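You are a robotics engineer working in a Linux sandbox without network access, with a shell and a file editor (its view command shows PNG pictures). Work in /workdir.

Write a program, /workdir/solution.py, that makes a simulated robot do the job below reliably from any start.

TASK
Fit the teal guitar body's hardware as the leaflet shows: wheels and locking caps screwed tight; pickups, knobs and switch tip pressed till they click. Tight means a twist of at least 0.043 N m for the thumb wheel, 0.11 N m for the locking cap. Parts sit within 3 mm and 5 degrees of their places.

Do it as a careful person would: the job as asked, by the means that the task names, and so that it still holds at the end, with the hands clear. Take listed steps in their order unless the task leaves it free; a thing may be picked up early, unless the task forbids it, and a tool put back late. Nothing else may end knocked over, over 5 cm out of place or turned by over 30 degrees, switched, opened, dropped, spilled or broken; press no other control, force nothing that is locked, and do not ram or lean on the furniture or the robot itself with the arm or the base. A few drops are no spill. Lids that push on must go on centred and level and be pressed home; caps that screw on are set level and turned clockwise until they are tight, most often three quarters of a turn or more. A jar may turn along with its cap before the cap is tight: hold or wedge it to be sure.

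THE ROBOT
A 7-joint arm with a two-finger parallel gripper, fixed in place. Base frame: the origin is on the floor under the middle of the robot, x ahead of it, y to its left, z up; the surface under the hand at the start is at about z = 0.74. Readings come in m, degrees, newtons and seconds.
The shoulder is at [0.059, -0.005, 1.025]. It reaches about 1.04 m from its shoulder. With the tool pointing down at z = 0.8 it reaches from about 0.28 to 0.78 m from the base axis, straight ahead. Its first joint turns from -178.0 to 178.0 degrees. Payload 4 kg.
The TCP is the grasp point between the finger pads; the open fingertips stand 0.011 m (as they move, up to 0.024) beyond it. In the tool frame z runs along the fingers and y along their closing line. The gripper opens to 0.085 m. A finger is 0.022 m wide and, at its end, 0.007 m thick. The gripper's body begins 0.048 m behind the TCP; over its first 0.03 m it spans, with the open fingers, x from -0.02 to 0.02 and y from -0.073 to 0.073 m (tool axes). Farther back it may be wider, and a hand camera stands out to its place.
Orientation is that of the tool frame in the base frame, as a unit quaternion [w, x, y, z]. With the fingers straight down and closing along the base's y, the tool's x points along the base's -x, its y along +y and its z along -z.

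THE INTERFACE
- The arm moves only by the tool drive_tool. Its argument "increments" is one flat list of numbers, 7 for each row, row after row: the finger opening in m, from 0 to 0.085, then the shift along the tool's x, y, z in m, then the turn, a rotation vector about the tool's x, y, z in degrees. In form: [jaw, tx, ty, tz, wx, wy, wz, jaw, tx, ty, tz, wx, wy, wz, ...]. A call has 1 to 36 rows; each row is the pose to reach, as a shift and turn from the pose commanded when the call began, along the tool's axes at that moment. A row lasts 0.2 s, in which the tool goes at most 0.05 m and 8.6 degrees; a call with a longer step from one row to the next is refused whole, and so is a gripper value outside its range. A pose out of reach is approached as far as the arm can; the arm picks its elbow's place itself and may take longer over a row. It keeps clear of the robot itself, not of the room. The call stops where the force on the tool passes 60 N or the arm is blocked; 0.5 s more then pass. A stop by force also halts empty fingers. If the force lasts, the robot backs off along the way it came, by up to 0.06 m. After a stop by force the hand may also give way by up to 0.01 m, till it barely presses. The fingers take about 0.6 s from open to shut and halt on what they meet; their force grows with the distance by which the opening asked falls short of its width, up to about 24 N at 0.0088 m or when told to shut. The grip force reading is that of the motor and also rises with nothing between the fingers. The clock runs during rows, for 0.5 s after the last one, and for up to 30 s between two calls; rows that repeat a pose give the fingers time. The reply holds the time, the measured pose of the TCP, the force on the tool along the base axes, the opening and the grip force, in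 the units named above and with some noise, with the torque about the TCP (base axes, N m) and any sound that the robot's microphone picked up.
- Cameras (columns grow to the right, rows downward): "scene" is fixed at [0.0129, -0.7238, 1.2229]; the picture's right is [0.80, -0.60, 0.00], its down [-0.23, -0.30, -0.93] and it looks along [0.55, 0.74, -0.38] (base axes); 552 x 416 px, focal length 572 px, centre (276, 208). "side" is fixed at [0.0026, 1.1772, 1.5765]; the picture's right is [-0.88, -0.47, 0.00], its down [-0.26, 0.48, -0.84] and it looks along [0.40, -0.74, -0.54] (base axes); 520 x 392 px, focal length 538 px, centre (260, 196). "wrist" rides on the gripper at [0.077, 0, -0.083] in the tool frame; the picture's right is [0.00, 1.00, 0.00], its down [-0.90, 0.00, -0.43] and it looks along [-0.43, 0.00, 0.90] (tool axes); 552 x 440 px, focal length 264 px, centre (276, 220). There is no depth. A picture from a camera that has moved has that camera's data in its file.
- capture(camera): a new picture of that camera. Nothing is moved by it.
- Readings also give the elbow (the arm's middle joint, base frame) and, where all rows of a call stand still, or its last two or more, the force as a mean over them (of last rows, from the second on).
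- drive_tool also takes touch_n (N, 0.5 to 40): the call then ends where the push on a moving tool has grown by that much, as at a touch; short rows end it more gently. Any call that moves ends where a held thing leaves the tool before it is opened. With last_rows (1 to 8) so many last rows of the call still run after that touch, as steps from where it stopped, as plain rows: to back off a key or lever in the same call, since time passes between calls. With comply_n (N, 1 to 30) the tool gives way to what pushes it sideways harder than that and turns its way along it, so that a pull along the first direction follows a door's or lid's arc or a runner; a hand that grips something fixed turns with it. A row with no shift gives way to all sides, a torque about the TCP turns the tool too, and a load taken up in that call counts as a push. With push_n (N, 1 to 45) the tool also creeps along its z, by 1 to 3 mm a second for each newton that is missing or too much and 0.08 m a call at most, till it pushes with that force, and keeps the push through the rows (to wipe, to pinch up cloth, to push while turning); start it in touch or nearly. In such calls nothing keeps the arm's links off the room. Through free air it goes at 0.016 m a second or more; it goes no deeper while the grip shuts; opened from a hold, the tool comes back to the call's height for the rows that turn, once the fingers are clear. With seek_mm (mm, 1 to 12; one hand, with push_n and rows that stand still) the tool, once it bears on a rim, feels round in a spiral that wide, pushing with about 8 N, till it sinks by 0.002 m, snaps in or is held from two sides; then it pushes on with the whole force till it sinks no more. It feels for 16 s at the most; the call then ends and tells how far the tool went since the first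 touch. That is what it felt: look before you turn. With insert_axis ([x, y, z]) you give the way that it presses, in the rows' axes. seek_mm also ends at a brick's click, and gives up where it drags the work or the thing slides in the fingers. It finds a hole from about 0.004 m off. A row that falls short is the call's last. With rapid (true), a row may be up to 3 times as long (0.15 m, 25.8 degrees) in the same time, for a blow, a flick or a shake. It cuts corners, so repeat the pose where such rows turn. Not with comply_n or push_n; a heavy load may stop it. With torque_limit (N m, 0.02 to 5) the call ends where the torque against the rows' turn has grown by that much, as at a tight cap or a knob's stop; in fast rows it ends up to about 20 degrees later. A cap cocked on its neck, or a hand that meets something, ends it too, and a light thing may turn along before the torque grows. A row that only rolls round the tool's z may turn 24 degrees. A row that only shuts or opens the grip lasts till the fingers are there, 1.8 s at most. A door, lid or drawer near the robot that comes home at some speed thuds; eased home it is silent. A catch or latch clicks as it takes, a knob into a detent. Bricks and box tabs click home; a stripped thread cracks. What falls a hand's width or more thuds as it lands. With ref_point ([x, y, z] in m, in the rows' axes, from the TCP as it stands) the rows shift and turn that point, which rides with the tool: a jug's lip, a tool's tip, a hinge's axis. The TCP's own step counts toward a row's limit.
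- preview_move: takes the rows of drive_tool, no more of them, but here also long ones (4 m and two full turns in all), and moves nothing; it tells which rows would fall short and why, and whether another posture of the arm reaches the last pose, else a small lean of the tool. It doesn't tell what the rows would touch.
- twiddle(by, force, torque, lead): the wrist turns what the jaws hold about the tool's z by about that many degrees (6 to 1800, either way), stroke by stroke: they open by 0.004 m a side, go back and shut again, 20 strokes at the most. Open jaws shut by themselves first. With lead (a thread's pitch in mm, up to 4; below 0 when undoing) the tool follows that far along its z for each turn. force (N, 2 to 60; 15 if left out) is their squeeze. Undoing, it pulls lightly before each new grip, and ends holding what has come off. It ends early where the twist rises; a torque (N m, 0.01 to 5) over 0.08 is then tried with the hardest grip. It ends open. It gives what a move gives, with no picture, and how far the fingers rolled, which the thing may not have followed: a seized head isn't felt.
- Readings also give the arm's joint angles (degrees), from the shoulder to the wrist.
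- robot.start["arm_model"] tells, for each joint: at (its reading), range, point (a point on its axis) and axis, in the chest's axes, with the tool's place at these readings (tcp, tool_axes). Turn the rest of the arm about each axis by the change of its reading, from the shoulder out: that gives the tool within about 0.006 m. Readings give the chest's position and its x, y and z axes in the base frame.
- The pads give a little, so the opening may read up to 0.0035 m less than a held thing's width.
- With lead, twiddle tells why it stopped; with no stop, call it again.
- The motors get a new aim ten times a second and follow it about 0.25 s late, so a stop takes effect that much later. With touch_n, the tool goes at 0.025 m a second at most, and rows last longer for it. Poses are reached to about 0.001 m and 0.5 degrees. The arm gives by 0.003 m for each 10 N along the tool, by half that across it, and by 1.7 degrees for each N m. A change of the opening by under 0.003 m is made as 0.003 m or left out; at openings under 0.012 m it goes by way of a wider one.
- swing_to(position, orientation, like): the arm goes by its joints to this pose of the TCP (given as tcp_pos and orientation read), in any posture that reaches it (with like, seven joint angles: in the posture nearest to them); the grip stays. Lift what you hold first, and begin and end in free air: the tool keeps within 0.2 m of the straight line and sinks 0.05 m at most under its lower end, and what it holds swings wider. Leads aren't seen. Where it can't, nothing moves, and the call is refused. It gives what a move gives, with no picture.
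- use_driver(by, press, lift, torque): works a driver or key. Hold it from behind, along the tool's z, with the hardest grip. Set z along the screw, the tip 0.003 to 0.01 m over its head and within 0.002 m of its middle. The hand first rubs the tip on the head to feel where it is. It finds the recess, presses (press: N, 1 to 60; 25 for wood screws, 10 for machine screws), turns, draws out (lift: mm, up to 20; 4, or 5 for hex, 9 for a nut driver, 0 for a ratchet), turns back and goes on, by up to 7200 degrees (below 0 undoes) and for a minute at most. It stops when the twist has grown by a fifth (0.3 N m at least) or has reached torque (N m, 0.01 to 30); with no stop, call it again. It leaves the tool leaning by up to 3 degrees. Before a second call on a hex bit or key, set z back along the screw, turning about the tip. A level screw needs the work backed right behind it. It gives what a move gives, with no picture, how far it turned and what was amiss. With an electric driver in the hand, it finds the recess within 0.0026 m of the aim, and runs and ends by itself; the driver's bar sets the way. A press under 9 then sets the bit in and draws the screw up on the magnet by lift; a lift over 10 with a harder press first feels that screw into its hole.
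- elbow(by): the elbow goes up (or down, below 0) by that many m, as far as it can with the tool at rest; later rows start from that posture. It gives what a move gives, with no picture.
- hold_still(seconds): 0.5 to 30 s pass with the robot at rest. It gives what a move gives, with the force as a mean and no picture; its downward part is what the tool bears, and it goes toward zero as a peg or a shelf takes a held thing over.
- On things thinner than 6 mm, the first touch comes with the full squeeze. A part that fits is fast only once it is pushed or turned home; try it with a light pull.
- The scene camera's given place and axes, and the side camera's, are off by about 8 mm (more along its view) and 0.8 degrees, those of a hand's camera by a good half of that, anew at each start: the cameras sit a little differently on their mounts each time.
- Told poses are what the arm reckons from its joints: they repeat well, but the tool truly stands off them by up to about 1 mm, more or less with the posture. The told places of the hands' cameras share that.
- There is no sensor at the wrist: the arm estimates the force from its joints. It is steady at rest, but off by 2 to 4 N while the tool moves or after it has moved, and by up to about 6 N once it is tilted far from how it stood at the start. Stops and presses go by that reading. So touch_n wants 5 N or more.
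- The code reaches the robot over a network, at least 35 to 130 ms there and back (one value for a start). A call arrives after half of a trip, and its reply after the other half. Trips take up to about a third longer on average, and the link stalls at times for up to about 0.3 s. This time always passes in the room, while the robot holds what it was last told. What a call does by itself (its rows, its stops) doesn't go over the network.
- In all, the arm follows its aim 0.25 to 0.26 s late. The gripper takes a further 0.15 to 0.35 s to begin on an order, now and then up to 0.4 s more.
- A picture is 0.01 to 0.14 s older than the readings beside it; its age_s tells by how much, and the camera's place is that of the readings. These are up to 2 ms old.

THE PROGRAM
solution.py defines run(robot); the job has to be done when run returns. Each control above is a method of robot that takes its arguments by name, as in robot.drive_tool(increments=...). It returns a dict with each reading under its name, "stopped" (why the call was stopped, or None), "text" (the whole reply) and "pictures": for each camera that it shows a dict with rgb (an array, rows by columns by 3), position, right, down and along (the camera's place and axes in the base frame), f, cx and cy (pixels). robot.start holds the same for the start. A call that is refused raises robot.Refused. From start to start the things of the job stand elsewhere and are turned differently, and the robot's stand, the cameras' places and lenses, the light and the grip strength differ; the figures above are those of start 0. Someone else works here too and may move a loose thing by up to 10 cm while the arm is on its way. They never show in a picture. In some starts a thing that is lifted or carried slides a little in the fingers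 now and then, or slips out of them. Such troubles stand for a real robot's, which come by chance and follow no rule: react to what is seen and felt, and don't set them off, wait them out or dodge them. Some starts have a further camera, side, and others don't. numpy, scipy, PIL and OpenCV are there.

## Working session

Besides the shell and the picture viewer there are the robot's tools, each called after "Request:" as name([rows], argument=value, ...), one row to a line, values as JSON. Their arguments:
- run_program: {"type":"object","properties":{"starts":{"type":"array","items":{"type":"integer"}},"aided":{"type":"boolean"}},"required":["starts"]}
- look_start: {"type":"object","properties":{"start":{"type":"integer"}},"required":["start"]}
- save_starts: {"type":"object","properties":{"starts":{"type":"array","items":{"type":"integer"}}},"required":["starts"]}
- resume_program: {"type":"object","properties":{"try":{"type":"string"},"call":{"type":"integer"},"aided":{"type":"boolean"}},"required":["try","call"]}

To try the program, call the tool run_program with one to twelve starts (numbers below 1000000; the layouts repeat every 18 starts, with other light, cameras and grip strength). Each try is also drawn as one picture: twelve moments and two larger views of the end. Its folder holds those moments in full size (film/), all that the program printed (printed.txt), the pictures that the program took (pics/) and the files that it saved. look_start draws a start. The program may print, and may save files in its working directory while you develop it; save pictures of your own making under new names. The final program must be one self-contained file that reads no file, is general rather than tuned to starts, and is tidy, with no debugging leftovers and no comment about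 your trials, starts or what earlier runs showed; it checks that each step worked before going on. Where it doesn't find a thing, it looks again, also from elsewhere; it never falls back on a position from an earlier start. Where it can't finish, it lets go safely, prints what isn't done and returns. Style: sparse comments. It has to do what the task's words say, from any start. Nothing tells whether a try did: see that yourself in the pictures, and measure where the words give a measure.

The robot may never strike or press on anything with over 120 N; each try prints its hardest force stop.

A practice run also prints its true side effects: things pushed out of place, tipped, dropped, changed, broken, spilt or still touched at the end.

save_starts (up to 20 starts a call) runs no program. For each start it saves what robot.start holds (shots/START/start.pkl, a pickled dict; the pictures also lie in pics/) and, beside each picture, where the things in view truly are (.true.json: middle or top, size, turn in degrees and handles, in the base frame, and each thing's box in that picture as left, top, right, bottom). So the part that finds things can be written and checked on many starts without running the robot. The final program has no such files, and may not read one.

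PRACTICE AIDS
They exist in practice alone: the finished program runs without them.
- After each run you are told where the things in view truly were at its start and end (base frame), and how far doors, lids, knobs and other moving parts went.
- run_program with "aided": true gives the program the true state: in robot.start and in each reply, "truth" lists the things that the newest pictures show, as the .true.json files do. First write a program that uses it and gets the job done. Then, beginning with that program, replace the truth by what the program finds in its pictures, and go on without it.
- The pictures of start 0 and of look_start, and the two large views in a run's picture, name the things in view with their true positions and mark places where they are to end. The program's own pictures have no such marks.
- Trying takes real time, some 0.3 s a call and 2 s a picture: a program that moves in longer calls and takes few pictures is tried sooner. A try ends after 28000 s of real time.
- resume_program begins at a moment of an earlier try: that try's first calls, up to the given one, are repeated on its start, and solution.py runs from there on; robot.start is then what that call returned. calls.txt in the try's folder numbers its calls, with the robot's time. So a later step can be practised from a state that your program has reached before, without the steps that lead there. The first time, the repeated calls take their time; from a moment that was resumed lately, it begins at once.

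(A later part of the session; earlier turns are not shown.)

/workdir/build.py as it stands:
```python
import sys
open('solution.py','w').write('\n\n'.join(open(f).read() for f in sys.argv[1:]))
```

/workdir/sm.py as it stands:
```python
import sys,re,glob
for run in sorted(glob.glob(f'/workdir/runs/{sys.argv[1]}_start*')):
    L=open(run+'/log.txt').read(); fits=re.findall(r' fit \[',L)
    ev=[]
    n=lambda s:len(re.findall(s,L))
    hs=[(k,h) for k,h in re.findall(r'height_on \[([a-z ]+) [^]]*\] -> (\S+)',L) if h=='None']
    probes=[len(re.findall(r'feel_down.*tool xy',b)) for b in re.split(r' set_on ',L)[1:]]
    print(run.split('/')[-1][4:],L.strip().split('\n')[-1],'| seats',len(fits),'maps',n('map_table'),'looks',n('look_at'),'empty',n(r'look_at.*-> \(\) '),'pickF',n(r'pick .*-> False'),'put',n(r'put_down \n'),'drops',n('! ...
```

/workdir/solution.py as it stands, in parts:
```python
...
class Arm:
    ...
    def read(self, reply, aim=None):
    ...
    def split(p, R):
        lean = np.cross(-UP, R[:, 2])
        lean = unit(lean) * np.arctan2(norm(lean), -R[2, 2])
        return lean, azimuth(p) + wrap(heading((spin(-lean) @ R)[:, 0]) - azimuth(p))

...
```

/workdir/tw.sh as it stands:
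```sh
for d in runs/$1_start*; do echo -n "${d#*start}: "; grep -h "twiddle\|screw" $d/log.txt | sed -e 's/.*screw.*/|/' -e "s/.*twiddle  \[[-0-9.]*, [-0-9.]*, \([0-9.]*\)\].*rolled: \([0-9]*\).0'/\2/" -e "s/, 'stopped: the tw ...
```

Request:
run_program(starts=[4000,4002,4012,4013,4014,4015,4016,4017,5004,5005,5006,5014])

```text
start 4000: the program ran to its end; ended at 1703 s after 851 calls; force stops 0; side effects: none; picture: runs/031_start4000/film.png
truly, at the start (base frame, m): guitar body middle [0.543, -0.02, 0.773], turned -90.0 degrees; saddle bridge middle [0.458, 0.252, 0.755], turned -177.0 degrees; stop tailpiece middle [0.473, -0.291, 0.755], turned -90.0 degrees; thumb wheel middle [0.712, 0.256, 0.744], turned -99.0 degrees; locking cap middle [0.583, -0.365, 0.756], turned -90.0 degrees; thumb wheel middle [0.567, 0.333, 0.753], turned -90.0 degrees; locking cap middle [0.728, -0.282, 0.747], turned -128.0 degrees; guitar pickup middle [0.75, -0.079, 0.755], turned -26.0 degrees; guitar pickup middle [0.377, 0.264, 0.76], turned -8.0 degrees; volume knob middle [0.452, -0.448, 0.747], turned 28.0 degrees; volume knob middle [0.365, -0.407, 0.747], turned -51.0 degrees; tone knob middle [0.427, 0.393, 0.747], turned 142.0 degrees; tone knob middle [0.512, 0.395, 0.747], turned -88.0 degrees; switch tip middle [0.533, -0.365, 0.757], turned -90.0 degrees; brown hardware board middle [0.543, -0.325, 0.744], turned -90.0 degrees
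truly, at the end (base frame, m): guitar body middle [0.543, -0.02, 0.773], turned -90.0 degrees; saddle bridge middle [0.545, 0.029, 0.799], turned 90.0 degrees; stop tailpiece middle [0.546, 0.078, 0.792], turned -90.0 degrees; thumb wheel middle [0.582, 0.03, 0.788], turned -111.0 degrees; locking cap middle [0.586, 0.078, 0.805], turned -63.0 degrees; thumb wheel middle [0.508, 0.03, 0.788], turned -120.0 degrees; locking cap middle [0.504, 0.078, 0.805], turned -101.0 degrees; guitar pickup middle [0.545, -0.11, 0.78], turned -90.0 degrees; guitar pickup middle [0.545, -0.018, 0.78], turned -90.0 degrees; volume knob middle [0.455, 0.02, 0.791], turned 80.0 degrees; volume knob middle [0.415, 0.052, 0.791], turned 3.0 degrees; tone knob middle [0.458, 0.082, 0.791], turned 84.0 degrees; tone knob middle [0.424, 0.116, 0.791], turned -128.0 degrees; switch tip middle [0.629, -0.172, 0.799], turned -58.0 degrees; brown hardware board middle [0.543, -0.325, 0.744], turned -90.0 degrees

start 4002: the program ran to its end; ended at 2514 s after 1411 calls; force stops 0; side effects: none; picture: runs/031_start4002/film.png
truly, at the start (base frame, m): guitar body middle [0.472, -0.019, 0.773], turned -93.0 degrees; saddle bridge middle [0.568, 0.395, 0.746], turned -77.0 degrees; stop tailpiece middle [0.373, -0.291, 0.755], turned -90.0 degrees; thumb wheel middle [0.357, 0.28, 0.753], turned 54.0 degrees; locking cap middle [0.458, -0.333, 0.756], turned -178.0 degrees; thumb wheel middle [0.429, 0.278, 0.753], turned -101.0 degrees; locking cap middle [0.27, -0.282, 0.747], turned -18.0 degrees; guitar pickup middle [0.436, -0.443, 0.755], turned 101.0 degrees; guitar pickup middle [0.644, 0.299, 0.755], turned 32.0 degrees; volume knob middle [0.304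, -0.443, 0.747], turned -49.0 degrees; volume knob middle [0.56, -0.328, 0.756], turned 106.0 degrees; tone knob middle [0.42, 0.363, 0.756], turned -30.0 degrees; tone knob middle [0.36, 0.372, 0.753], turned 88.0 degrees; switch tip middle [0.454, -0.277, 0.755], turned 83.0 degrees; beige hardware board middle [0.443, 0.295, 0.744], turned -90.0 degrees
truly, at the end (base frame, m): guitar body middle [0.472, -0.019, 0.773], turned -93.0 degrees; saddle bridge middle [0.476, 0.03, 0.799], turned -93.0 degrees; stop tailpiece middle [0.479, 0.079, 0.792], turned -93.0 degrees; thumb wheel middle [0.513, 0.029, 0.788], turned 12.0 degrees; locking cap middle [0.438, 0.081, 0.805], turned -146.0 degrees; thumb wheel middle [0.439, 0.032, 0.788], turned -132.0 degrees; locking cap middle [0.519, 0.076, 0.805], turned 12.0 degrees; guitar pickup middle [0.469, -0.109, 0.78], turned 87.0 degrees; guitar pickup middle [0.474, -0.017, 0.78], turned 87.0 degrees; volume knob middle [0.347, 0.059, 0.791], turned 3.0 degrees; volume knob middle [0.386, 0.025, 0.791], turned 142.0 degrees; tone knob middle [0.392, 0.087, 0.791], turned -67.0 degrees; tone knob middle [0.36, 0.122, 0.791], turned 25.0 degrees; switch tip middle [0.55, -0.175, 0.799], turned -64.0 degrees; brown hardware board middle [0.443, -0.325, 0.744], turned -90.0 degrees; guitar leaflet middle [0.82, -0.117, 0.873], turned -103.0 degrees

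start 4012: the program ran to its end; ended at 1865 s after 909 calls; force stops 0; side effects: none; picture: runs/031_start4012/film.png
truly, at the start (base frame, m): guitar body middle [0.601, 0.12, 0.773], turned -90.0 degrees; saddle bridge middle [0.488, 0.445, 0.755], turned 93.0 degrees; stop tailpiece middle [0.523, -0.141, 0.755], turned -90.0 degrees; thumb wheel middle [0.44, 0.362, 0.744], turned -18.0 degrees; locking cap middle [0.628, -0.19, 0.756], turned -116.0 degrees; thumb wheel middle [0.615, 0.399, 0.753], turned -13.0 degrees; locking cap middle [0.525, -0.317, 0.747], turned 121.0 degrees; guitar pickup middle [0.658, -0.141, 0.764], turned -90.0 degrees; guitar pickup middle [0.602, 0.601, 0.755], turned 83.0 degrees; volume knob middle [0.798, -0.127, 0.747], turned -10.0 degrees; volume knob middle [0.427, -0.179, 0.747], turned -107.0 degrees; tone knob middle [0.563, 0.481, 0.756], turned -92.0 degrees; tone knob middle [0.485, 0.523, 0.752], turned 145.0 degrees; switch tip middle [0.564, -0.196, 0.755], turned 135.0 degrees; brown hardware board middle [0.593, -0.175, 0.744], turned -90.0 degrees; green mini plug middle [0.694, -0.282, 0.754], turned -90.0 degrees
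truly, at the end (base frame, m): guitar body middle [0.601, 0.119, 0.773], turned -90.0 degrees; saddle bridge middle [0.603, 0.17, 0.799], turned 91.0 degrees; stop tailpiece middle [0.603, 0.218, 0.792], turned -90.0 degrees; thumb wheel middle [0.639, 0.17, 0.788], turned -42.0 degrees; locking cap middle [0.643, 0.218, 0.805], turned -38.0 degrees; thumb wheel middle [0.565, 0.169, 0.788], turned -26.0 degrees; locking cap middle [0.561, 0.217, 0.805], turned 166.0 degrees; guitar pickup middle [0.603, 0.03, 0.78], turned -90.0 degrees; guitar pickup middle [0.603, 0.122, 0.78], turned 90.0 degrees; volume knob middle [0.472, 0.191, 0.791], turned 22.0 degrees; volume knob middle [0.512, 0.159, 0.791], turned -58.0 degrees; tone knob middle [0.515, 0.221, 0.791], turned -112.0 degrees; tone knob middle [0.481, 0.255, 0.791], turned 8.0 degrees; switch tip middle [0.688, -0.032, 0.799], turned 126.0 degrees; brown hardware board middle [0.593, -0.175, 0.744], turned -90.0 degrees; green mini plug middle [0.694, -0.282, 0.754], turned -90.0 degrees

start 4013: the program ran to its end; ended at 1700 s after 814 calls; force stops 0; side effects: none; picture: runs/031_start4013/film.png
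truly, at the start (base frame, m): guitar body middle [0.551, -0.069, 0.773], turned -88.0 degrees; saddle bridge middle [0.732, 0.178, 0.746], turned 91.0 degrees; stop tailpiece middle [0.473, -0.341, 0.755], turned -90.0 degrees; thumb wheel middle [0.575, 0.392, 0.744], turned -87.0 degrees; locking cap middle [0.533, -0.382, 0.756], turned 169.0 degrees; thumb wheel middle [0.584, 0.24, 0.753], turned -54.0 degrees; locking cap middle [0.559, -0.503, 0.747], turned -15.0 degrees; guitar pickup middle [0.596, -0.399, 0.764], turned 180.0 degrees; guitar pickup middle [0.663, 0.29, 0.764], turned -31.0 degrees; volume knob middle [0.72, -0.429, 0.747], turned 164.0 degrees; volume knob middle [0.605, -0.324, 0.756], turned -65.0 degrees; tone knob middle [0.442, 0.289, 0.756], turned 9.0 degrees; tone knob middle [0.48, 0.375, 0.747], turned 112.0 degrees; switch tip middle [0.533, -0.415, 0.757], turned -90.0 degrees; beige hardware board middle [0.543, 0.245, 0.744], turned -90.0 degrees
truly, at the end (base frame, m): guitar body middle [0.551, -0.07, 0.773], turned -88.0 degrees; saddle bridge middle [0.552, -0.019, 0.799], turned 92.0 degrees; stop tailpiece middle [0.55, 0.028, 0.792], turned -88.0 degrees; thumb wheel middle [0.514, -0.021, 0.788], turned -127.0 degrees; locking cap middle [0.59, 0.03, 0.805], turned -149.0 degrees; thumb wheel middle [0.588, -0.018, 0.788], turned -76.0 degrees; locking cap middle [0.508, 0.027, 0.805], turned 13.0 degrees; guitar pickup middle [0.556, -0.159, 0.78], turned -88.0 degrees; guitar pickup middle [0.553, -0.067, 0.78], turned -88.0 degrees; volume knob middle [0.42, -0.002, 0.791], turned 31.0 degrees; volume knob middle [0.462, -0.033, 0.791], turned -29.0 degrees; tone knob middle [0.427, 0.062, 0.791], turned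 -13.0 degrees; tone knob middle [0.462, 0.029, 0.791], turned 82.0 degrees; switch tip middle [0.642, -0.218, 0.799], turned -74.0 degrees; brown hardware board middle [0.543, -0.375, 0.744], turned -90.0 degrees; beige hardware board middle [0.543, 0.245, 0.744], turned -90.0 degrees

start 4014: the program ran to its end; ended at 1694 s after 825 calls; force stops 0; side effects: none; picture: runs/031_start4014/film.png
truly, at the start (base frame, m): guitar body middle [0.621, 0.142, 0.773], turned -89.0 degrees; saddle bridge middle [0.788, 0.522, 0.746], turned -160.0 degrees; stop tailpiece middle [0.497, -0.104, 0.755], turned 76.0 degrees; thumb wheel middle [0.497, 0.472, 0.753], turned -49.0 degrees; locking cap middle [0.64, -0.203, 0.756], turned -89.0 degrees; thumb wheel middle [0.575, 0.444, 0.753], turned -68.0 degrees; locking cap middle [0.428, -0.234, 0.747], turned -97.0 degrees; guitar pickup middle [0.663, -0.129, 0.764], turned -89.0 degrees; guitar pickup middle [0.44, 0.394, 0.761], turned 90.0 degrees; volume knob middle [0.538, -0.351, 0.747], turned -132.0 degrees; volume knob middle [0.477, -0.284, 0.747], turned 62.0 degrees; tone knob middle [0.57, 0.484, 0.756], turned -170.0 degrees; tone knob middle [0.491, 0.521, 0.753], turned -97.0 degrees; switch tip middle [0.59, -0.204, 0.757], turned -89.0 degrees; brown hardware board middle [0.599, -0.164, 0.744], turned -89.0 degrees; green mini plug middle [0.694, -0.282, 0.754], turned -90.0 degrees
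truly, at the end (base frame, m): guitar body middle [0.622, 0.142, 0.773], turned -89.0 degrees; saddle bridge middle [0.624, 0.192, 0.799], turned 91.0 degrees; stop tailpiece middle [0.623, 0.24, 0.792], turned 90.0 degrees; thumb wheel middle [0.66, 0.193, 0.788], turned -70.0 degrees; locking cap middle [0.581, 0.24, 0.805], turned -62.0 degrees; thumb wheel middle [0.586, 0.192, 0.788], turned -102.0 degrees; locking cap middle [0.663, 0.241, 0.805], turned -60.0 degrees; guitar pickup middle [0.625, 0.052, 0.78], turned -89.0 degrees; guitar pickup middle [0.623, 0.144, 0.78], turned 91.0 degrees; volume knob middle [0.533, 0.181, 0.791], turned -81.0 degrees; volume knob middle [0.493, 0.213, 0.791], turned 118.0 degrees; tone knob middle [0.535, 0.243, 0.791], turned 177.0 degrees; tone knob middle [0.501, 0.277, 0.791], turned -134.0 degrees; switch tip middle [0.709, -0.009, 0.799], turned -75.0 degrees; brown hardware board middle [0.599, -0.164, 0.744], turned -89.0 degrees

start 4015: the program ran to its end; ended at 1636 s after 799 calls; force stops 0; side effects: none; picture: runs/031_start4015/film.png
truly, at the start (base frame, m): guitar body middle [0.523, -0.02, 0.773], turned -90.0 degrees; saddle bridge middle [0.495, 0.432, 0.746], turned 118.0 degrees; stop tailpiece middle [0.423, -0.291, 0.755], turned -90.0 degrees; thumb wheel middle [0.583, 0.443, 0.744], turned 164.0 degrees; locking cap middle [0.533, -0.365, 0.756], turned -90.0 degrees; thumb wheel middle [0.498, 0.336, 0.753], turned -109.0 degrees; locking cap middle [0.401, -0.413, 0.749], turned -7.0 degrees; guitar pickup middle [0.615, -0.347, 0.764], turned -115.0 degrees; guitar pickup middle [0.657, 0.254, 0.76], turned 88.0 degrees; volume knob middle [0.429,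 -0.357, 0.756], turned 171.0 degrees; volume knob middle [0.691, -0.266, 0.747], turned -51.0 degrees; tone knob middle [0.456, 0.335, 0.756], turned -90.0 degrees; tone knob middle [0.412, 0.404, 0.747], turned 171.0 degrees; switch tip middle [0.483, -0.365, 0.757], turned -90.0 degrees; beige hardware board middle [0.493, 0.295, 0.744], turned -90.0 degrees; guitar leaflet middle [0.838, 0.048, 0.873], turned -97.0 degrees
truly, at the end (base frame, m): guitar body middle [0.522, -0.021, 0.773], turned -90.0 degrees; saddle bridge middle [0.525, 0.029, 0.799], turned 90.0 degrees; stop tailpiece middle [0.524, 0.077, 0.792], turned -90.0 degrees; thumb wheel middle [0.561, 0.029, 0.788], turned 136.0 degrees; locking cap middle [0.565, 0.077, 0.805], turned -69.0 degrees; thumb wheel middle [0.487, 0.029, 0.788], turned -147.0 degrees; locking cap middle [0.483, 0.077, 0.805], turned -173.0 degrees; guitar pickup middle [0.525, -0.111, 0.78], turned -90.0 degrees; guitar pickup middle [0.524, -0.019, 0.78], turned 90.0 degrees; volume knob middle [0.434, 0.019, 0.791], turned -145.0 degrees; volume knob middle [0.394, 0.051, 0.791], turned -24.0 degrees; tone knob middle [0.437, 0.081, 0.791], turned -121.0 degrees; tone knob middle [0.403, 0.115, 0.791], turned 134.0 degrees; switch tip middle [0.609, -0.172, 0.799], turned -60.0 degrees; brown hardware board middle [0.493, -0.325, 0.744], turned -90.0 degrees; green mini plug middle [0.594, -0.432, 0.754], turned -90.0 degrees

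start 4016: the program ran to its end; ended at 1938 s after 957 calls; force stops 0; side effects: none; picture: runs/031_start4016/film.png
truly, at the start (base frame, m): guitar body middle [0.643, 0.13, 0.773], turned -90.0 degrees; saddle bridge middle [0.484, 0.422, 0.746], turned -20.0 degrees; stop tailpiece middle [0.588, -0.12, 0.755], turned -73.0 degrees; thumb wheel middle [0.539, 0.363, 0.744], turned -160.0 degrees; locking cap middle [0.683, -0.215, 0.756], turned -90.0 degrees; thumb wheel middle [0.644, 0.484, 0.753], turned -173.0 degrees; locking cap middle [0.687, -0.254, 0.747], turned -55.0 degrees; guitar pickup middle [0.514, -0.344, 0.755], turned -32.0 degrees; guitar pickup middle [0.849, 0.409, 0.755], turned 59.0 degrees; volume knob middle [0.64, -0.337, 0.747], turned 24.0 degrees; volume knob middle [0.587, -0.272, 0.747], turned 89.0 degrees; tone knob middle [0.554, 0.525, 0.752], turned -5.0 degrees; tone knob middle [0.533, 0.485, 0.756], turned -90.0 degrees; switch tip middle [0.651, -0.225, 0.755], turned 155.0 degrees; brown hardware board middle [0.643, -0.175, 0.744], turned -90.0 degrees
truly, at the end (base frame, m): guitar body middle [0.643, 0.13, 0.773], turned -90.0 degrees; saddle bridge middle [0.646, 0.181, 0.799], turned -90.0 degrees; stop tailpiece middle [0.646, 0.229, 0.792], turned -90.0 degrees; thumb wheel middle [0.682, 0.18, 0.788], turned 124.0 degrees; locking cap middle [0.686, 0.228, 0.805], turned -87.0 degrees; thumb wheel middle [0.608, 0.181, 0.788], turned 167.0 degrees; locking cap middle [0.604, 0.229, 0.805], turned 30.0 degrees; guitar pickup middle [0.645, 0.041, 0.78], turned 90.0 degrees; guitar pickup middle [0.645, 0.133, 0.78], turned 90.0 degrees; volume knob middle [0.555, 0.171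, 0.791], turned 73.0 degrees; volume knob middle [0.515, 0.203, 0.791], turned -173.0 degrees; tone knob middle [0.524, 0.267, 0.791], turned -44.0 degrees; tone knob middle [0.558, 0.233, 0.791], turned -106.0 degrees; switch tip middle [0.729, -0.022, 0.799], turned 129.0 degrees; brown hardware board middle [0.643, -0.175, 0.744], turned -90.0 degrees

start 4017: the program ran to its end; ended at 1615 s after 786 calls; force stops 0; side effects: none; picture: runs/031_start4017/film.png
truly, at the start (base frame, m): guitar body middle [0.512, 0.083, 0.773], turned -93.0 degrees; saddle bridge middle [0.438, 0.364, 0.755], turned -89.0 degrees; stop tailpiece middle [0.423, -0.191, 0.755], turned -90.0 degrees; thumb wheel middle [0.684, 0.368, 0.744], turned -117.0 degrees; locking cap middle [0.461, -0.268, 0.756], turned 71.0 degrees; thumb wheel middle [0.479, 0.407, 0.753], turned -128.0 degrees; locking cap middle [0.6, -0.237, 0.756], turned -176.0 degrees; guitar pickup middle [0.407, -0.341, 0.755], turned 85.0 degrees; guitar pickup middle [0.547, 0.534, 0.755], turned 24.0 degrees; volume knob middle [0.314, -0.137, 0.747], turned -24.0 degrees; volume knob middle [0.689, -0.271, 0.747], turned 155.0 degrees; tone knob middle [0.448, 0.503, 0.747], turned 89.0 degrees; tone knob middle [0.397, 0.437, 0.756], turned -89.0 degrees; switch tip middle [0.515, -0.188, 0.755], turned -44.0 degrees; brown hardware board middle [0.493, -0.225, 0.744], turned -90.0 degrees; green mini plug middle [0.594, -0.332, 0.754], turned -90.0 degrees
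truly, at the end (base frame, m): guitar body middle [0.512, 0.083, 0.773], turned -93.0 degrees; saddle bridge middle [0.516, 0.133, 0.799], turned -93.0 degrees; stop tailpiece middle [0.519, 0.181, 0.792], turned -93.0 degrees; thumb wheel middle [0.479, 0.135, 0.788], turned -124.0 degrees; locking cap middle [0.478, 0.183, 0.805], turned 101.0 degrees; thumb wheel middle [0.553, 0.131, 0.788], turned -148.0 degrees; locking cap middle [0.559, 0.179, 0.805], turned -160.0 degrees; guitar pickup middle [0.509, -0.007, 0.78], turned 87.0 degrees; guitar pickup middle [0.514, 0.085, 0.78], turned 87.0 degrees; volume knob middle [0.387, 0.161, 0.791], turned 39.0 degrees; volume knob middle [0.426, 0.127, 0.791], turned -156.0 degrees; tone knob middle [0.399, 0.225, 0.791], turned 73.0 degrees; tone knob middle [0.432, 0.189, 0.791], turned -112.0 degrees; switch tip middle [0.59, -0.073, 0.799], turned -149.0 degrees; brown hardware board middle [0.493, -0.225, 0.744], turned -90.0 degrees; green mini plug middle [0.594, -0.332, 0.754], turned -90.0 degrees

start 5004: the program ran to its end; ended at 1784 s after 889 calls; force stops 0; side effects: none; picture: runs/031_start5004/film.png
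truly, at the start (base frame, m): guitar body middle [0.621, 0.142, 0.773], turned -89.0 degrees; saddle bridge middle [0.788, 0.522, 0.746], turned -160.0 degrees; stop tailpiece middle [0.497, -0.104, 0.755], turned 76.0 degrees; thumb wheel middle [0.497, 0.472, 0.753], turned -49.0 degrees; locking cap middle [0.64, -0.203, 0.756], turned -89.0 degrees; thumb wheel middle [0.575, 0.444, 0.753], turned -68.0 degrees; locking cap middle [0.428, -0.234, 0.747], turned -97.0 degrees; guitar pickup middle [0.663, -0.129, 0.764], turned -89.0 degrees; guitar pickup middle [0.44, 0.394, 0.761], turned 90.0 degrees; volume knob middle [0.538, -0.351, 0.747], turned -132.0 degrees; volume knob middle [0.477, -0.284, 0.747], turned 62.0 degrees; tone knob middle [0.57, 0.484, 0.756], turned -170.0 degrees; tone knob middle [0.491, 0.521, 0.753], turned -97.0 degrees; switch tip middle [0.59, -0.204, 0.757], turned -89.0 degrees
truly, at the end (base frame, m): guitar body middle [0.621, 0.143, 0.773], turned -89.0 degrees; saddle bridge middle [0.623, 0.193, 0.799], turned 91.0 degrees; stop tailpiece middle [0.623, 0.241, 0.792], turned 90.0 degrees; thumb wheel middle [0.659, 0.193, 0.788], turned -70.0 degrees; locking cap middle [0.663, 0.241, 0.805], turned -61.0 degrees; thumb wheel middle [0.585, 0.192, 0.788], turned -106.0 degrees; locking cap middle [0.581, 0.24, 0.805], turned -59.0 degrees; guitar pickup middle [0.624, 0.053, 0.78], turned -89.0 degrees; guitar pickup middle [0.623, 0.145, 0.78], turned -89.0 degrees; volume knob middle [0.533, 0.182, 0.791], turned -79.0 degrees; volume knob middle [0.492, 0.213, 0.791], turned 119.0 degrees; tone knob middle [0.5, 0.277, 0.791], turned 171.0 degrees; tone knob middle [0.535, 0.244, 0.791], turned -113.0 degrees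; switch tip middle [0.709, -0.008, 0.799], turned -74.0 degrees; brown hardware board middle [0.599, -0.164, 0.744], turned -89.0 degrees; green mini plug middle [0.694, -0.282, 0.754], turned -90.0 degrees

start 5005: the program ran to its end; ended at 1654 s after 748 calls; force stops 0; side effects: none; picture: runs/031_start5005/film.png
truly, at the start (base frame, m): guitar body middle [0.523, -0.02, 0.773], turned -90.0 degrees; saddle bridge middle [0.495, 0.432, 0.746], turned 118.0 degrees; stop tailpiece middle [0.423, -0.291, 0.755], turned -90.0 degrees; thumb wheel middle [0.583, 0.443, 0.744], turned 164.0 degrees; locking cap middle [0.533, -0.365, 0.756], turned -90.0 degrees; thumb wheel middle [0.498, 0.336, 0.753], turned -109.0 degrees; locking cap middle [0.401, -0.413, 0.749], turned -7.0 degrees; guitar pickup middle [0.615, -0.347, 0.764], turned -115.0 degrees; guitar pickup middle [0.657, 0.254, 0.76], turned 88.0 degrees; volume knob middle [0.429, -0.357, 0.756], turned 171.0 degrees; volume knob middle [0.691, -0.266, 0.747], turned -51.0 degrees; tone knob middle [0.456, 0.335, 0.756], turned -90.0 degrees; tone knob middle [0.412, 0.404, 0.747], turned 171.0 degrees; switch tip middle [0.483, -0.365, 0.757], turned -90.0 degrees; guitar leaflet middle [0.838, 0.048, 0.873], turned -97.0 degrees; beige hardware board middle [0.493, 0.295, 0.744], turned -90.0 degrees
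truly, at the end (base frame, m): guitar body middle [0.523, -0.02, 0.773], turned -90.0 degrees; saddle bridge middle [0.525, 0.031, 0.799], turned 90.0 degrees; stop tailpiece middle [0.524, 0.078, 0.792], turned -90.0 degrees; thumb wheel middle [0.561, 0.03, 0.788], turned 130.0 degrees; locking cap middle [0.565, 0.078, 0.805], turned -65.0 degrees; thumb wheel middle [0.487, 0.03, 0.788], turned -141.0 degrees; locking cap middle [0.483, 0.078, 0.805], turned -162.0 degrees; guitar pickup middle [0.525, -0.11, 0.78], turned -90.0 degrees; guitar pickup middle [0.525, -0.018, 0.78], turned 90.0 degrees; volume knob middle [0.434, 0.02, 0.791], turned -145.0 degrees; volume knob middle [0.394, 0.052, 0.791], turned -12.0 degrees; tone knob middle [0.403, 0.116, 0.791], turned -112.0 degrees; tone knob middle [0.437, 0.082, 0.791], turned 130.0 degrees; switch tip middle [0.609, -0.172, 0.799], turned -72.0 degrees; brown hardware board middle [0.493, -0.325, 0.744], turned -90.0 degrees; green mini plug middle [0.594, -0.432, 0.754], turned -90.0 degrees

start 5006: the program ran to its end; ended at 2232 s after 1179 calls; force stops 0; side effects: none; picture: runs/031_start5006/film.png
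truly, at the start (base frame, m): guitar body middle [0.643, 0.13, 0.773], turned -90.0 degrees; saddle bridge middle [0.484, 0.422, 0.746], turned -20.0 degrees; stop tailpiece middle [0.588, -0.12, 0.755], turned -73.0 degrees; thumb wheel middle [0.539, 0.363, 0.744], turned -160.0 degrees; locking cap middle [0.683, -0.215, 0.756], turned -90.0 degrees; thumb wheel middle [0.644, 0.484, 0.753], turned -173.0 degrees; locking cap middle [0.687, -0.254, 0.747], turned -55.0 degrees; guitar pickup middle [0.514, -0.344, 0.755], turned -32.0 degrees; guitar pickup middle [0.849, 0.409, 0.755], turned 59.0 degrees; volume knob middle [0.64, -0.337, 0.747], turned 24.0 degrees; volume knob middle [0.587, -0.272, 0.747], turned 89.0 degrees; tone knob middle [0.555, 0.525, 0.752], turned -5.0 degrees; tone knob middle [0.533, 0.485, 0.756], turned -90.0 degrees; switch tip middle [0.651, -0.225, 0.755], turned 155.0 degrees; brown hardware board middle [0.643, -0.175, 0.744], turned -90.0 degrees; green mini plug middle [0.744, -0.282, 0.754], turned -90.0 degrees
truly, at the end (base frame, m): guitar body middle [0.643, 0.13, 0.773], turned -90.0 degrees; saddle bridge middle [0.645, 0.18, 0.799], turned -90.0 degrees; stop tailpiece middle [0.646, 0.228, 0.792], turned -90.0 degrees; thumb wheel middle [0.608, 0.18, 0.788], turned 155.0 degrees; locking cap middle [0.686, 0.228, 0.805], turned -87.0 degrees; thumb wheel middle [0.682, 0.18, 0.788], turned 167.0 degrees; locking cap middle [0.604, 0.228, 0.805], turned -17.0 degrees; guitar pickup middle [0.645, 0.04, 0.78], turned 90.0 degrees; guitar pickup middle [0.645, 0.132, 0.78], turned 90.0 degrees; volume knob middle [0.515, 0.202, 0.791], turned 77.0 degrees; volume knob middle [0.555, 0.17, 0.791], turned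 -174.0 degrees; tone knob middle [0.524, 0.266, 0.791], turned -44.0 degrees; tone knob middle [0.558, 0.232, 0.791], turned -111.0 degrees; switch tip middle [0.729, -0.022, 0.799], turned 116.0 degrees; brown hardware board middle [0.643, -0.175, 0.744], turned -90.0 degrees

start 5014: the program ran to its end; ended at 1805 s after 908 calls; force stops 0; side effects: none; picture: runs/031_start5014/film.png
truly, at the start (base frame, m): guitar body middle [0.593, -0.07, 0.773], turned -90.0 degrees; saddle bridge middle [0.492, 0.244, 0.755], turned 81.0 degrees; stop tailpiece middle [0.512, -0.359, 0.755], turned -67.0 degrees; thumb wheel middle [0.78, 0.069, 0.744], turned -116.0 degrees; locking cap middle [0.589, -0.331, 0.756], turned 150.0 degrees; thumb wheel middle [0.618, 0.263, 0.753], turned -141.0 degrees; locking cap middle [0.726, -0.384, 0.756], turned 88.0 degrees; guitar pickup middle [0.658, -0.341, 0.764], turned -90.0 degrees; guitar pickup middle [0.611, 0.416, 0.755], turned -126.0 degrees; volume knob middle [0.585, -0.459, 0.752], turned 175.0 degrees; volume knob middle [0.52, -0.526, 0.747], turned 112.0 degrees; tone knob middle [0.492, 0.367, 0.747], turned -175.0 degrees; tone knob middle [0.539, 0.337, 0.747], turned 163.0 degrees; switch tip middle [0.589, -0.384, 0.755], turned -154.0 degrees; brown hardware board middle [0.593, -0.375, 0.744], turned -90.0 degrees
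truly, at the end (base frame, m): guitar body middle [0.593, -0.071, 0.773], turned -90.0 degrees; saddle bridge middle [0.595, -0.021, 0.799], turned 89.0 degrees; stop tailpiece middle [0.595, 0.028, 0.792], turned -90.0 degrees; thumb wheel middle [0.558, -0.021, 0.788], turned -110.0 degrees; locking cap middle [0.636, 0.027, 0.805], turned 168.0 degrees; thumb wheel middle [0.632, -0.021, 0.788], turned -162.0 degrees; locking cap middle [0.554, 0.027, 0.805], turned 100.0 degrees; guitar pickup middle [0.595, -0.161, 0.78], turned -90.0 degrees; guitar pickup middle [0.595, -0.069, 0.78], turned -90.0 degrees; volume knob middle [0.465, 0.001, 0.791], turned -107.0 degrees; volume knob middle [0.505, -0.031, 0.791], turned 151.0 degrees; tone knob middle [0.508, 0.031, 0.791], turned 142.0 degrees; tone knob middle [0.474, 0.065, 0.791], turned 120.0 degrees; switch tip middle [0.679, -0.223, 0.799], turned -152.0 degrees; brown hardware board middle [0.593, -0.375, 0.744], turned -90.0 degrees
```

```bash
cd /workdir; python3 sm.py 031; bash tw.sh 031; grep -h "body False" runs/031*/log.txt; grep -n "switch tip" runs/031_start4002/log.txt | cut -c1-200; sed -n '/fit \[switch/,$p' runs/031_start4002/log.txt | head -14 | cut -c1-200
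```

```text
start4000 END 851 224 1703.2 1689 | seats 13 maps 2 looks 21 empty 6 pickF 0 put 2 drops 0 recover 0 ontop 0 hNone [] probes 1 | 
start4002 END 1411 372 2514.1 2184 | seats 13 maps 4 looks 43 empty 24 pickF 0 put 6 drops 1 recover 1 ontop 0 hNone [] probes 5 | 
start4012 END 909 228 1865.2 1765 | seats 13 maps 2 looks 17 empty 1 pickF 0 put 6 drops 1 recover 1 ontop 0 hNone [] probes 2 | 
start4013 END 814 201 1700.1 1554 | seats 13 maps 1 looks 17 empty 1 pickF 0 put 5 drops 0 recover 0 ontop 0 hNone [] probes 4 | 
start4014 END 825 198 1694.0 1632 | seats 13 maps 1 looks 17 empty 0 pickF 0 put 3 drops 1 recover 1 ontop 0 hNone [] probes 4 | 
start4015 END 799 186 1636.0 1596 | seats 13 maps 1 looks 15 empty 0 pickF 0 put 2 drops 0 recover 0 ontop 0 hNone [] probes 7 | 
start4016 END 957 230 1937.7 1842 | seats 13 maps 1 looks 22 empty 0 pickF 1 put 9 drops 0 recover 0 ontop 0 hNone [] probes 4 | 
start4017 END 786 192 1614.8 1550 | seats 13 maps 1 looks 17 empty 0 pickF 0 put 4 drops 0 recover 0 ontop 0 hNone [] probes 4 | 
start5004 END 889 225 1783.8 1689 | seats 13 maps 2 looks 21 empty 6 pickF 0 put 2 drops 0 recover 0 ontop 0 hNone [] probes 4 | 
start5005 END 748 186 1653.8 1590 | seats 13 maps 1 looks 15 empty 0 pickF 0 put 2 drops 0 recover 0 ontop 0 hNone [] probes 1 | 
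start5006 END 1179 299 2231.6 1968 | seats 13 maps 2 looks 31 empty 6 pickF 0 put 11 drops 4 recover 4 ontop 0 hNone [('cream pickup', 'None')] probes 4 | 
start5014 END 908 235 1804.5 1754 | seats 13 maps 2 looks 22 empty 4 pickF 1 put 4 drops 0 recover 0 ontop 0 hNone [] probes 2 | 
4000: | 360 360 325R 2R 2R | 360 360 322R 2R 2R | 360 360 360 2R 25 2R | 360 360 360 2R 25 1R 
4002: | 360 360 323R 2R 2R | 360 360 324R 2R 2R | 360 360 360 2R 1R 0R | 360 360 360 2R 2R 22R 
4012: | 360 360 322R 1R 2R | 360 360 325R 1R 1R | 360 360 360 2R 25 2R | 360 360 360 11R 25 2R 
4013: | 360 360 325R 14R 1R | 360 360 323R 2R 2R | 360 360 360 11R 25 11R | 360 360 360 2R 25 2R 
4014: | 360 360 323R 1R 1R | 360 360 323R 2R 2R | 360 360 360 2R 1R 1R | 360 360 360 11R 1R 1R 
4015: | 360 360 325R 2R 0R | 360 360 323R 2R 2R | 360 360 360 12R 1R 0R | 360 360 360 2R 1R 1R 
4016: | 360 360 312R 2R 2R | 360 360 360 2R 2R 1R | 360 360 360 2R 25 2R | 360 360 360 2R 25 2R 
4017: | 360 360 325R 2R 2R | 360 360 323R 2R 1R | 360 360 360 11R 2R 1R | 360 360 360 1R 1R 1R 
5004: | 360 360 322R 2R 1R | 360 360 323R 2R 2R | 360 360 360 12R 1R 1R | 360 360 360 12R 1R 0R 
5005: | 360 360 325R 2R 1R | 360 360 323R 15R 2R | 360 360 360 2R 25 11R | 360 360 360 2R 25 2R 
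5006: | 360 360 322R 2R 2R | 360 360 323R 2R 2R | 360 360 360 2R 1R 0R | 360 360 360 2R 25 2R 
5014: | 360 360 323R 2R 2R | 360 360 325R 2R 2R | 360 360 360 55R 25 2R | 360 360 360 18R 25 2R 
10:  c162 p53 look_at [0.453, -0.2825, 0.751] 0.0000 -> (<switch tip [0.4539, -0.2789, 0.7551] T90 s0.69>) 
218:c815 p188 fit [switch tip 154,84]
219:  c815 p188 fetch switch tip
221:    c815 p188 pick <switch tip [0.4539, -0.2789, 0.7551] T90 s0.69> G(straight=False tilt36 yaw-96 jaw0.026 off[-0.8, 0.0, 25.9]) -> True w0.0121 j[-34.0, 65.0, 38.0, 71.0, -52.0, 92.0, -16.0]
227:  c824 p189 fetch switch tip
260:      c1297 p343 look_at [0.5265, -0.2555, 0.751] 0.0000 -> (<switch tip [0.5159, -0.2339, 0.749] T177 s0.60>) 
262:    c1321 p351 pick <switch tip [0.5159, -0.2339, 0.749] T177 s0.60> G(straight=False tilt36 yaw-99 jaw0.02 off[-4.5, -0.0, 25.5]) -> True w0.0121 j[-41.0, 62.0, 8.0, 69.0, -36.0, 78.0, -35.0]
266:    c1333 p352 look_at [0.5196, -0.3409, 0.7556] 0.0500 -> (<switch tip [0.5194, -0.342, 0.7551] T91 s0.69>) 
268:    c1357 p360 pick <switch tip [0.5194, -0.342, 0.7551] T91 s0.69> G(straight=False tilt36 yaw41 jaw0.026 off[-0.8, -0.0, 25.9]) -> True w0.0121 j[-18.0, 66.0, 4.0, 58.0, 28.0, 78.0, 50.0]
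272:    c1369 p361 look_at [0.5188, -0.3408, 0.7562] 0.0500 -> (<switch tip [0.5173, -0.343, 0.758] T0 s0.66>) 
274:    c1381 p365 pick <switch tip [0.5173, -0.343, 0.758] T0 s0.66> G(straight=True tilt0 yaw-31 jaw0.026 off[0.0, 0.0, 18.8]) -> True w0.0121 j[-38.0, 52.0, -1.0, 78.0, 1.0, 50.0, 5.0]
275:  c1387 p366 set_on [switch tip 154,84]
280:  c1397 p368 height_on [switch tip 154,84] -> 0.0089 (0.6753 [-0.2, -0.1, 0.4] 1.1215)
c815 p188 fit [switch tip 154,84]
  c815 p188 fetch switch tip
      c819 p189 feel_down [0.4522, -0.2947, 0.7756] 0.0040 7 -> -0.0001 
    c815 p188 pick <switch tip [0.4539, -0.2789, 0.7551] T90 s0.69> G(straight=False tilt36 yaw-96 jaw0.026 off[-0.8, 0.0, 25.9]) -> True w0.0121 j[-34.0, 65.0, 38.0, 71.0, -52.0, 92.0, -16.0]
    c821 p189 put_down 
      ! drive_tool  [0.4288, -0.3191, 0.8205] 0.0 [0.3, -1.4, -0.5] ['stopped in row 10: the held thing left the tool; the commanded pose is now ']
      put_down RAISED Trouble stopped in row 10: the held thing left the tool 
    fetch RAISED Trouble stopped in row 10: the held thing left the tool 
  c822 p189 recover 
  c824 p189 fetch switch tip
    c824 p189 rise  -> None 
    c826 p189 look_at [0.4348, -0.3046, 0.756] 0.0500 -> () 
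    c838 p193 search _ [0.4348, -0.3046, 0.756]
        c838 p193 rise  -> None 
```

```bash
cd /workdir && cp -r src src_031 && python3 build.py src/*.py && python3 - <<'E'
import ast,re,collections
s=open('solution.py').read(); t=ast.parse(s)
used=collections.Counter()
for n in ast.walk(t):
    if isinstance(n,ast.Name) and isinstance(n.ctx,ast.Load): used[n.id]+=1
    if isinstance(n,ast.Attribute) and isinstance(n.ctx,ast.Load): used[n.attr]+=1
for n in ast.walk(t):
    if isinstance(n,(ast.FunctionDef,ast.ClassDef)) and not used[n.name] and not n.name.startswith('__'): print('unused def',n.name)
    if isinstance(n,ast.Name) and isinstance(n.ctx,ast.Store) and not used[n.id] and n.id!='_': print('unused name',n.id,n.lineno)
    if isinstance(n,ast.Attribute) and isinstance(n.ctx,ast.Store) and not used[n.attr]: print('unused attr',n.attr,n.lineno)
    if isinstance(n,(ast.Import,ast.ImportFrom)):
        for a in n.names:
            if not used[a.asname or a.name]: print('unused import',a.name)
    if isinstance(n,ast.FunctionDef):
        loads={m.id for m in ast.walk(n) if isinstance(m,ast.Name) and isinstance(m.ctx,ast.Load)}
        for a in n.args.args:
            if a.arg not in loads and a.arg not in('self','_'): print('unused arg',n.name,a.arg)
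        for m in ast.walk(n):
            if isinstance(m,ast.Name) and isinstance(m.ctx,ast.Store) and m.id not in loads and m.id!='_': print('unused local',n.name,m.id)
print(len(s.split('\n')),max(map(len,s.split('\n'))))
print(re.findall(r'open\(|print\(|pickle|truth',s))
E
grep -n "#" solution.py; sed -n '/def screw/,/def height_on/p' solution.py; tail -16 solution.py
```

```text
unused def run
1776 120
['print(']
33:# ---------------------------------------------------------------- geometry
99:# ---------------------------------------------------------------- the arm
119:        # Rows count from the commanded pose, which the readings only scatter around.
188:# ---------------------------------------------------------------- pictures
272:# The table is mapped from above on this grid.
293:# ---------------------------------------------------------------- the guitar body
295:# Body frame: on its top at the middle of the rear pickup's cavity, x towards the neck.
329:    rim = OUTLINE[:-3]  # The rest passes under the mouth of the neck pocket.
437:# ---------------------------------------------------------------- the table
440:# What stands up from the body: x, y, radius and height in mm.
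614:# ---------------------------------------------------------------- room for the hand
616:# A finger's thickness at distances behind its tip, in mm; its backing is narrower than its pad.
683:# ---------------------------------------------------------------- the hardware's shapes
741:        # Where jaws can close from the underside to the top: the thickness there, and places along the part.
808:# Ranges of warmth (log of red over blue) and of lightness against the surroundings.
853:# ---------------------------------------------------------------- finding a shape in pictures
1044:# ---------------------------------------------------------------- grasps
1061:        # A bar on its back is turned end over end.
1065:    # A bar on its side is rolled on its edge until it leans towards its underside.
1147:                # The edge that it is rolled on has to reach the table before the lower finger does.
1234:# ---------------------------------------------------------------- looking and travelling
1333:            # Only views from different places tell a roll of the camera from a turn of the body.
1417:# ---------------------------------------------------------------- fitting
1432:# In the leaflet's order.
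1666:            # The hand wanders from stroke to stroke, and must not come to rub on anything.
1671:        # Pads that keep slipping are asked for a smaller margin.
1734:                # What is let fall near its seat may land on it.
    def screw(self, seat):
        """Turns a part that is on its thread; it is tight once the twist rises again from a fresh grip."""
        arm, shape = self.arm, seat.shape
        p, R = self.hand_over(seat, seat.home + 0.0015, (tip_length(shape.width) + shape.grip[0]) * UP)
        arm.jaw = shape.width + 0.01
        if norm(p - arm.p) > 0.02:
            self.travel(p + 0.02 * UP, R)
        self.go(arm.path([(np.r_[p[:2], arm.aim_p[2]], R)]))
        arm.read(arm.reply)
        self.feel_down(p, 0.004, 7)
        level = np.r_[p[:2], max(p[2], arm.p[2])]

        def twist(by, torque):
            # The hand wanders from stroke to stroke, and must not come to rub on anything.
            arm.move(level, tool_axes(heading(arm.R[:, 0])))
            arm.read(self.robot.twiddle(by=by, force=15, torque=float(torque), lead=0.8))
            return arm.stopped or ""

        # Pads that keep slipping are asked for a smaller margin.
        for torque in seat.twist * np.repeat((1.37, 1.15), 5):
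            stop = twist(360, torque)
            if "rose" in stop:
                twist(25, 1.5 * torque)
                stop = twist(90, torque)
            if stop:
                break
        arm.grip(shape.width + 0.012)
        arm.move(arm.p + 0.035 * UP)
        unwound = arm.joints[6]
        arm.drive([(arm.aim_p, turn(UP, -a) @ arm.aim_R) for a in np.linspace(0, unwound, 11)[1:]])
        return "rose" in stop

    def height_on(self, seat):
            arm.grip(self.grasp.width + 0.01)
            self.forget(part)
        arm.move(arm.p + 0.04 * UP)


def run(robot):
    fitter, left = Fitter(robot), list(SEATS)
    try:
        fitter.search(lambda: all(len(fitter.loose(kind)) >= count for kind, (_, _, count) in KINDS.items()))
        while left:
            fitter.fit(left[0])
            left.pop(0)
    except Exception as trouble:
        print(f"Stopped: {trouble}. Not fitted: {', '.join(seat.kind for seat in left)}.")
        fitter.recover()
    fitter.rise()
```

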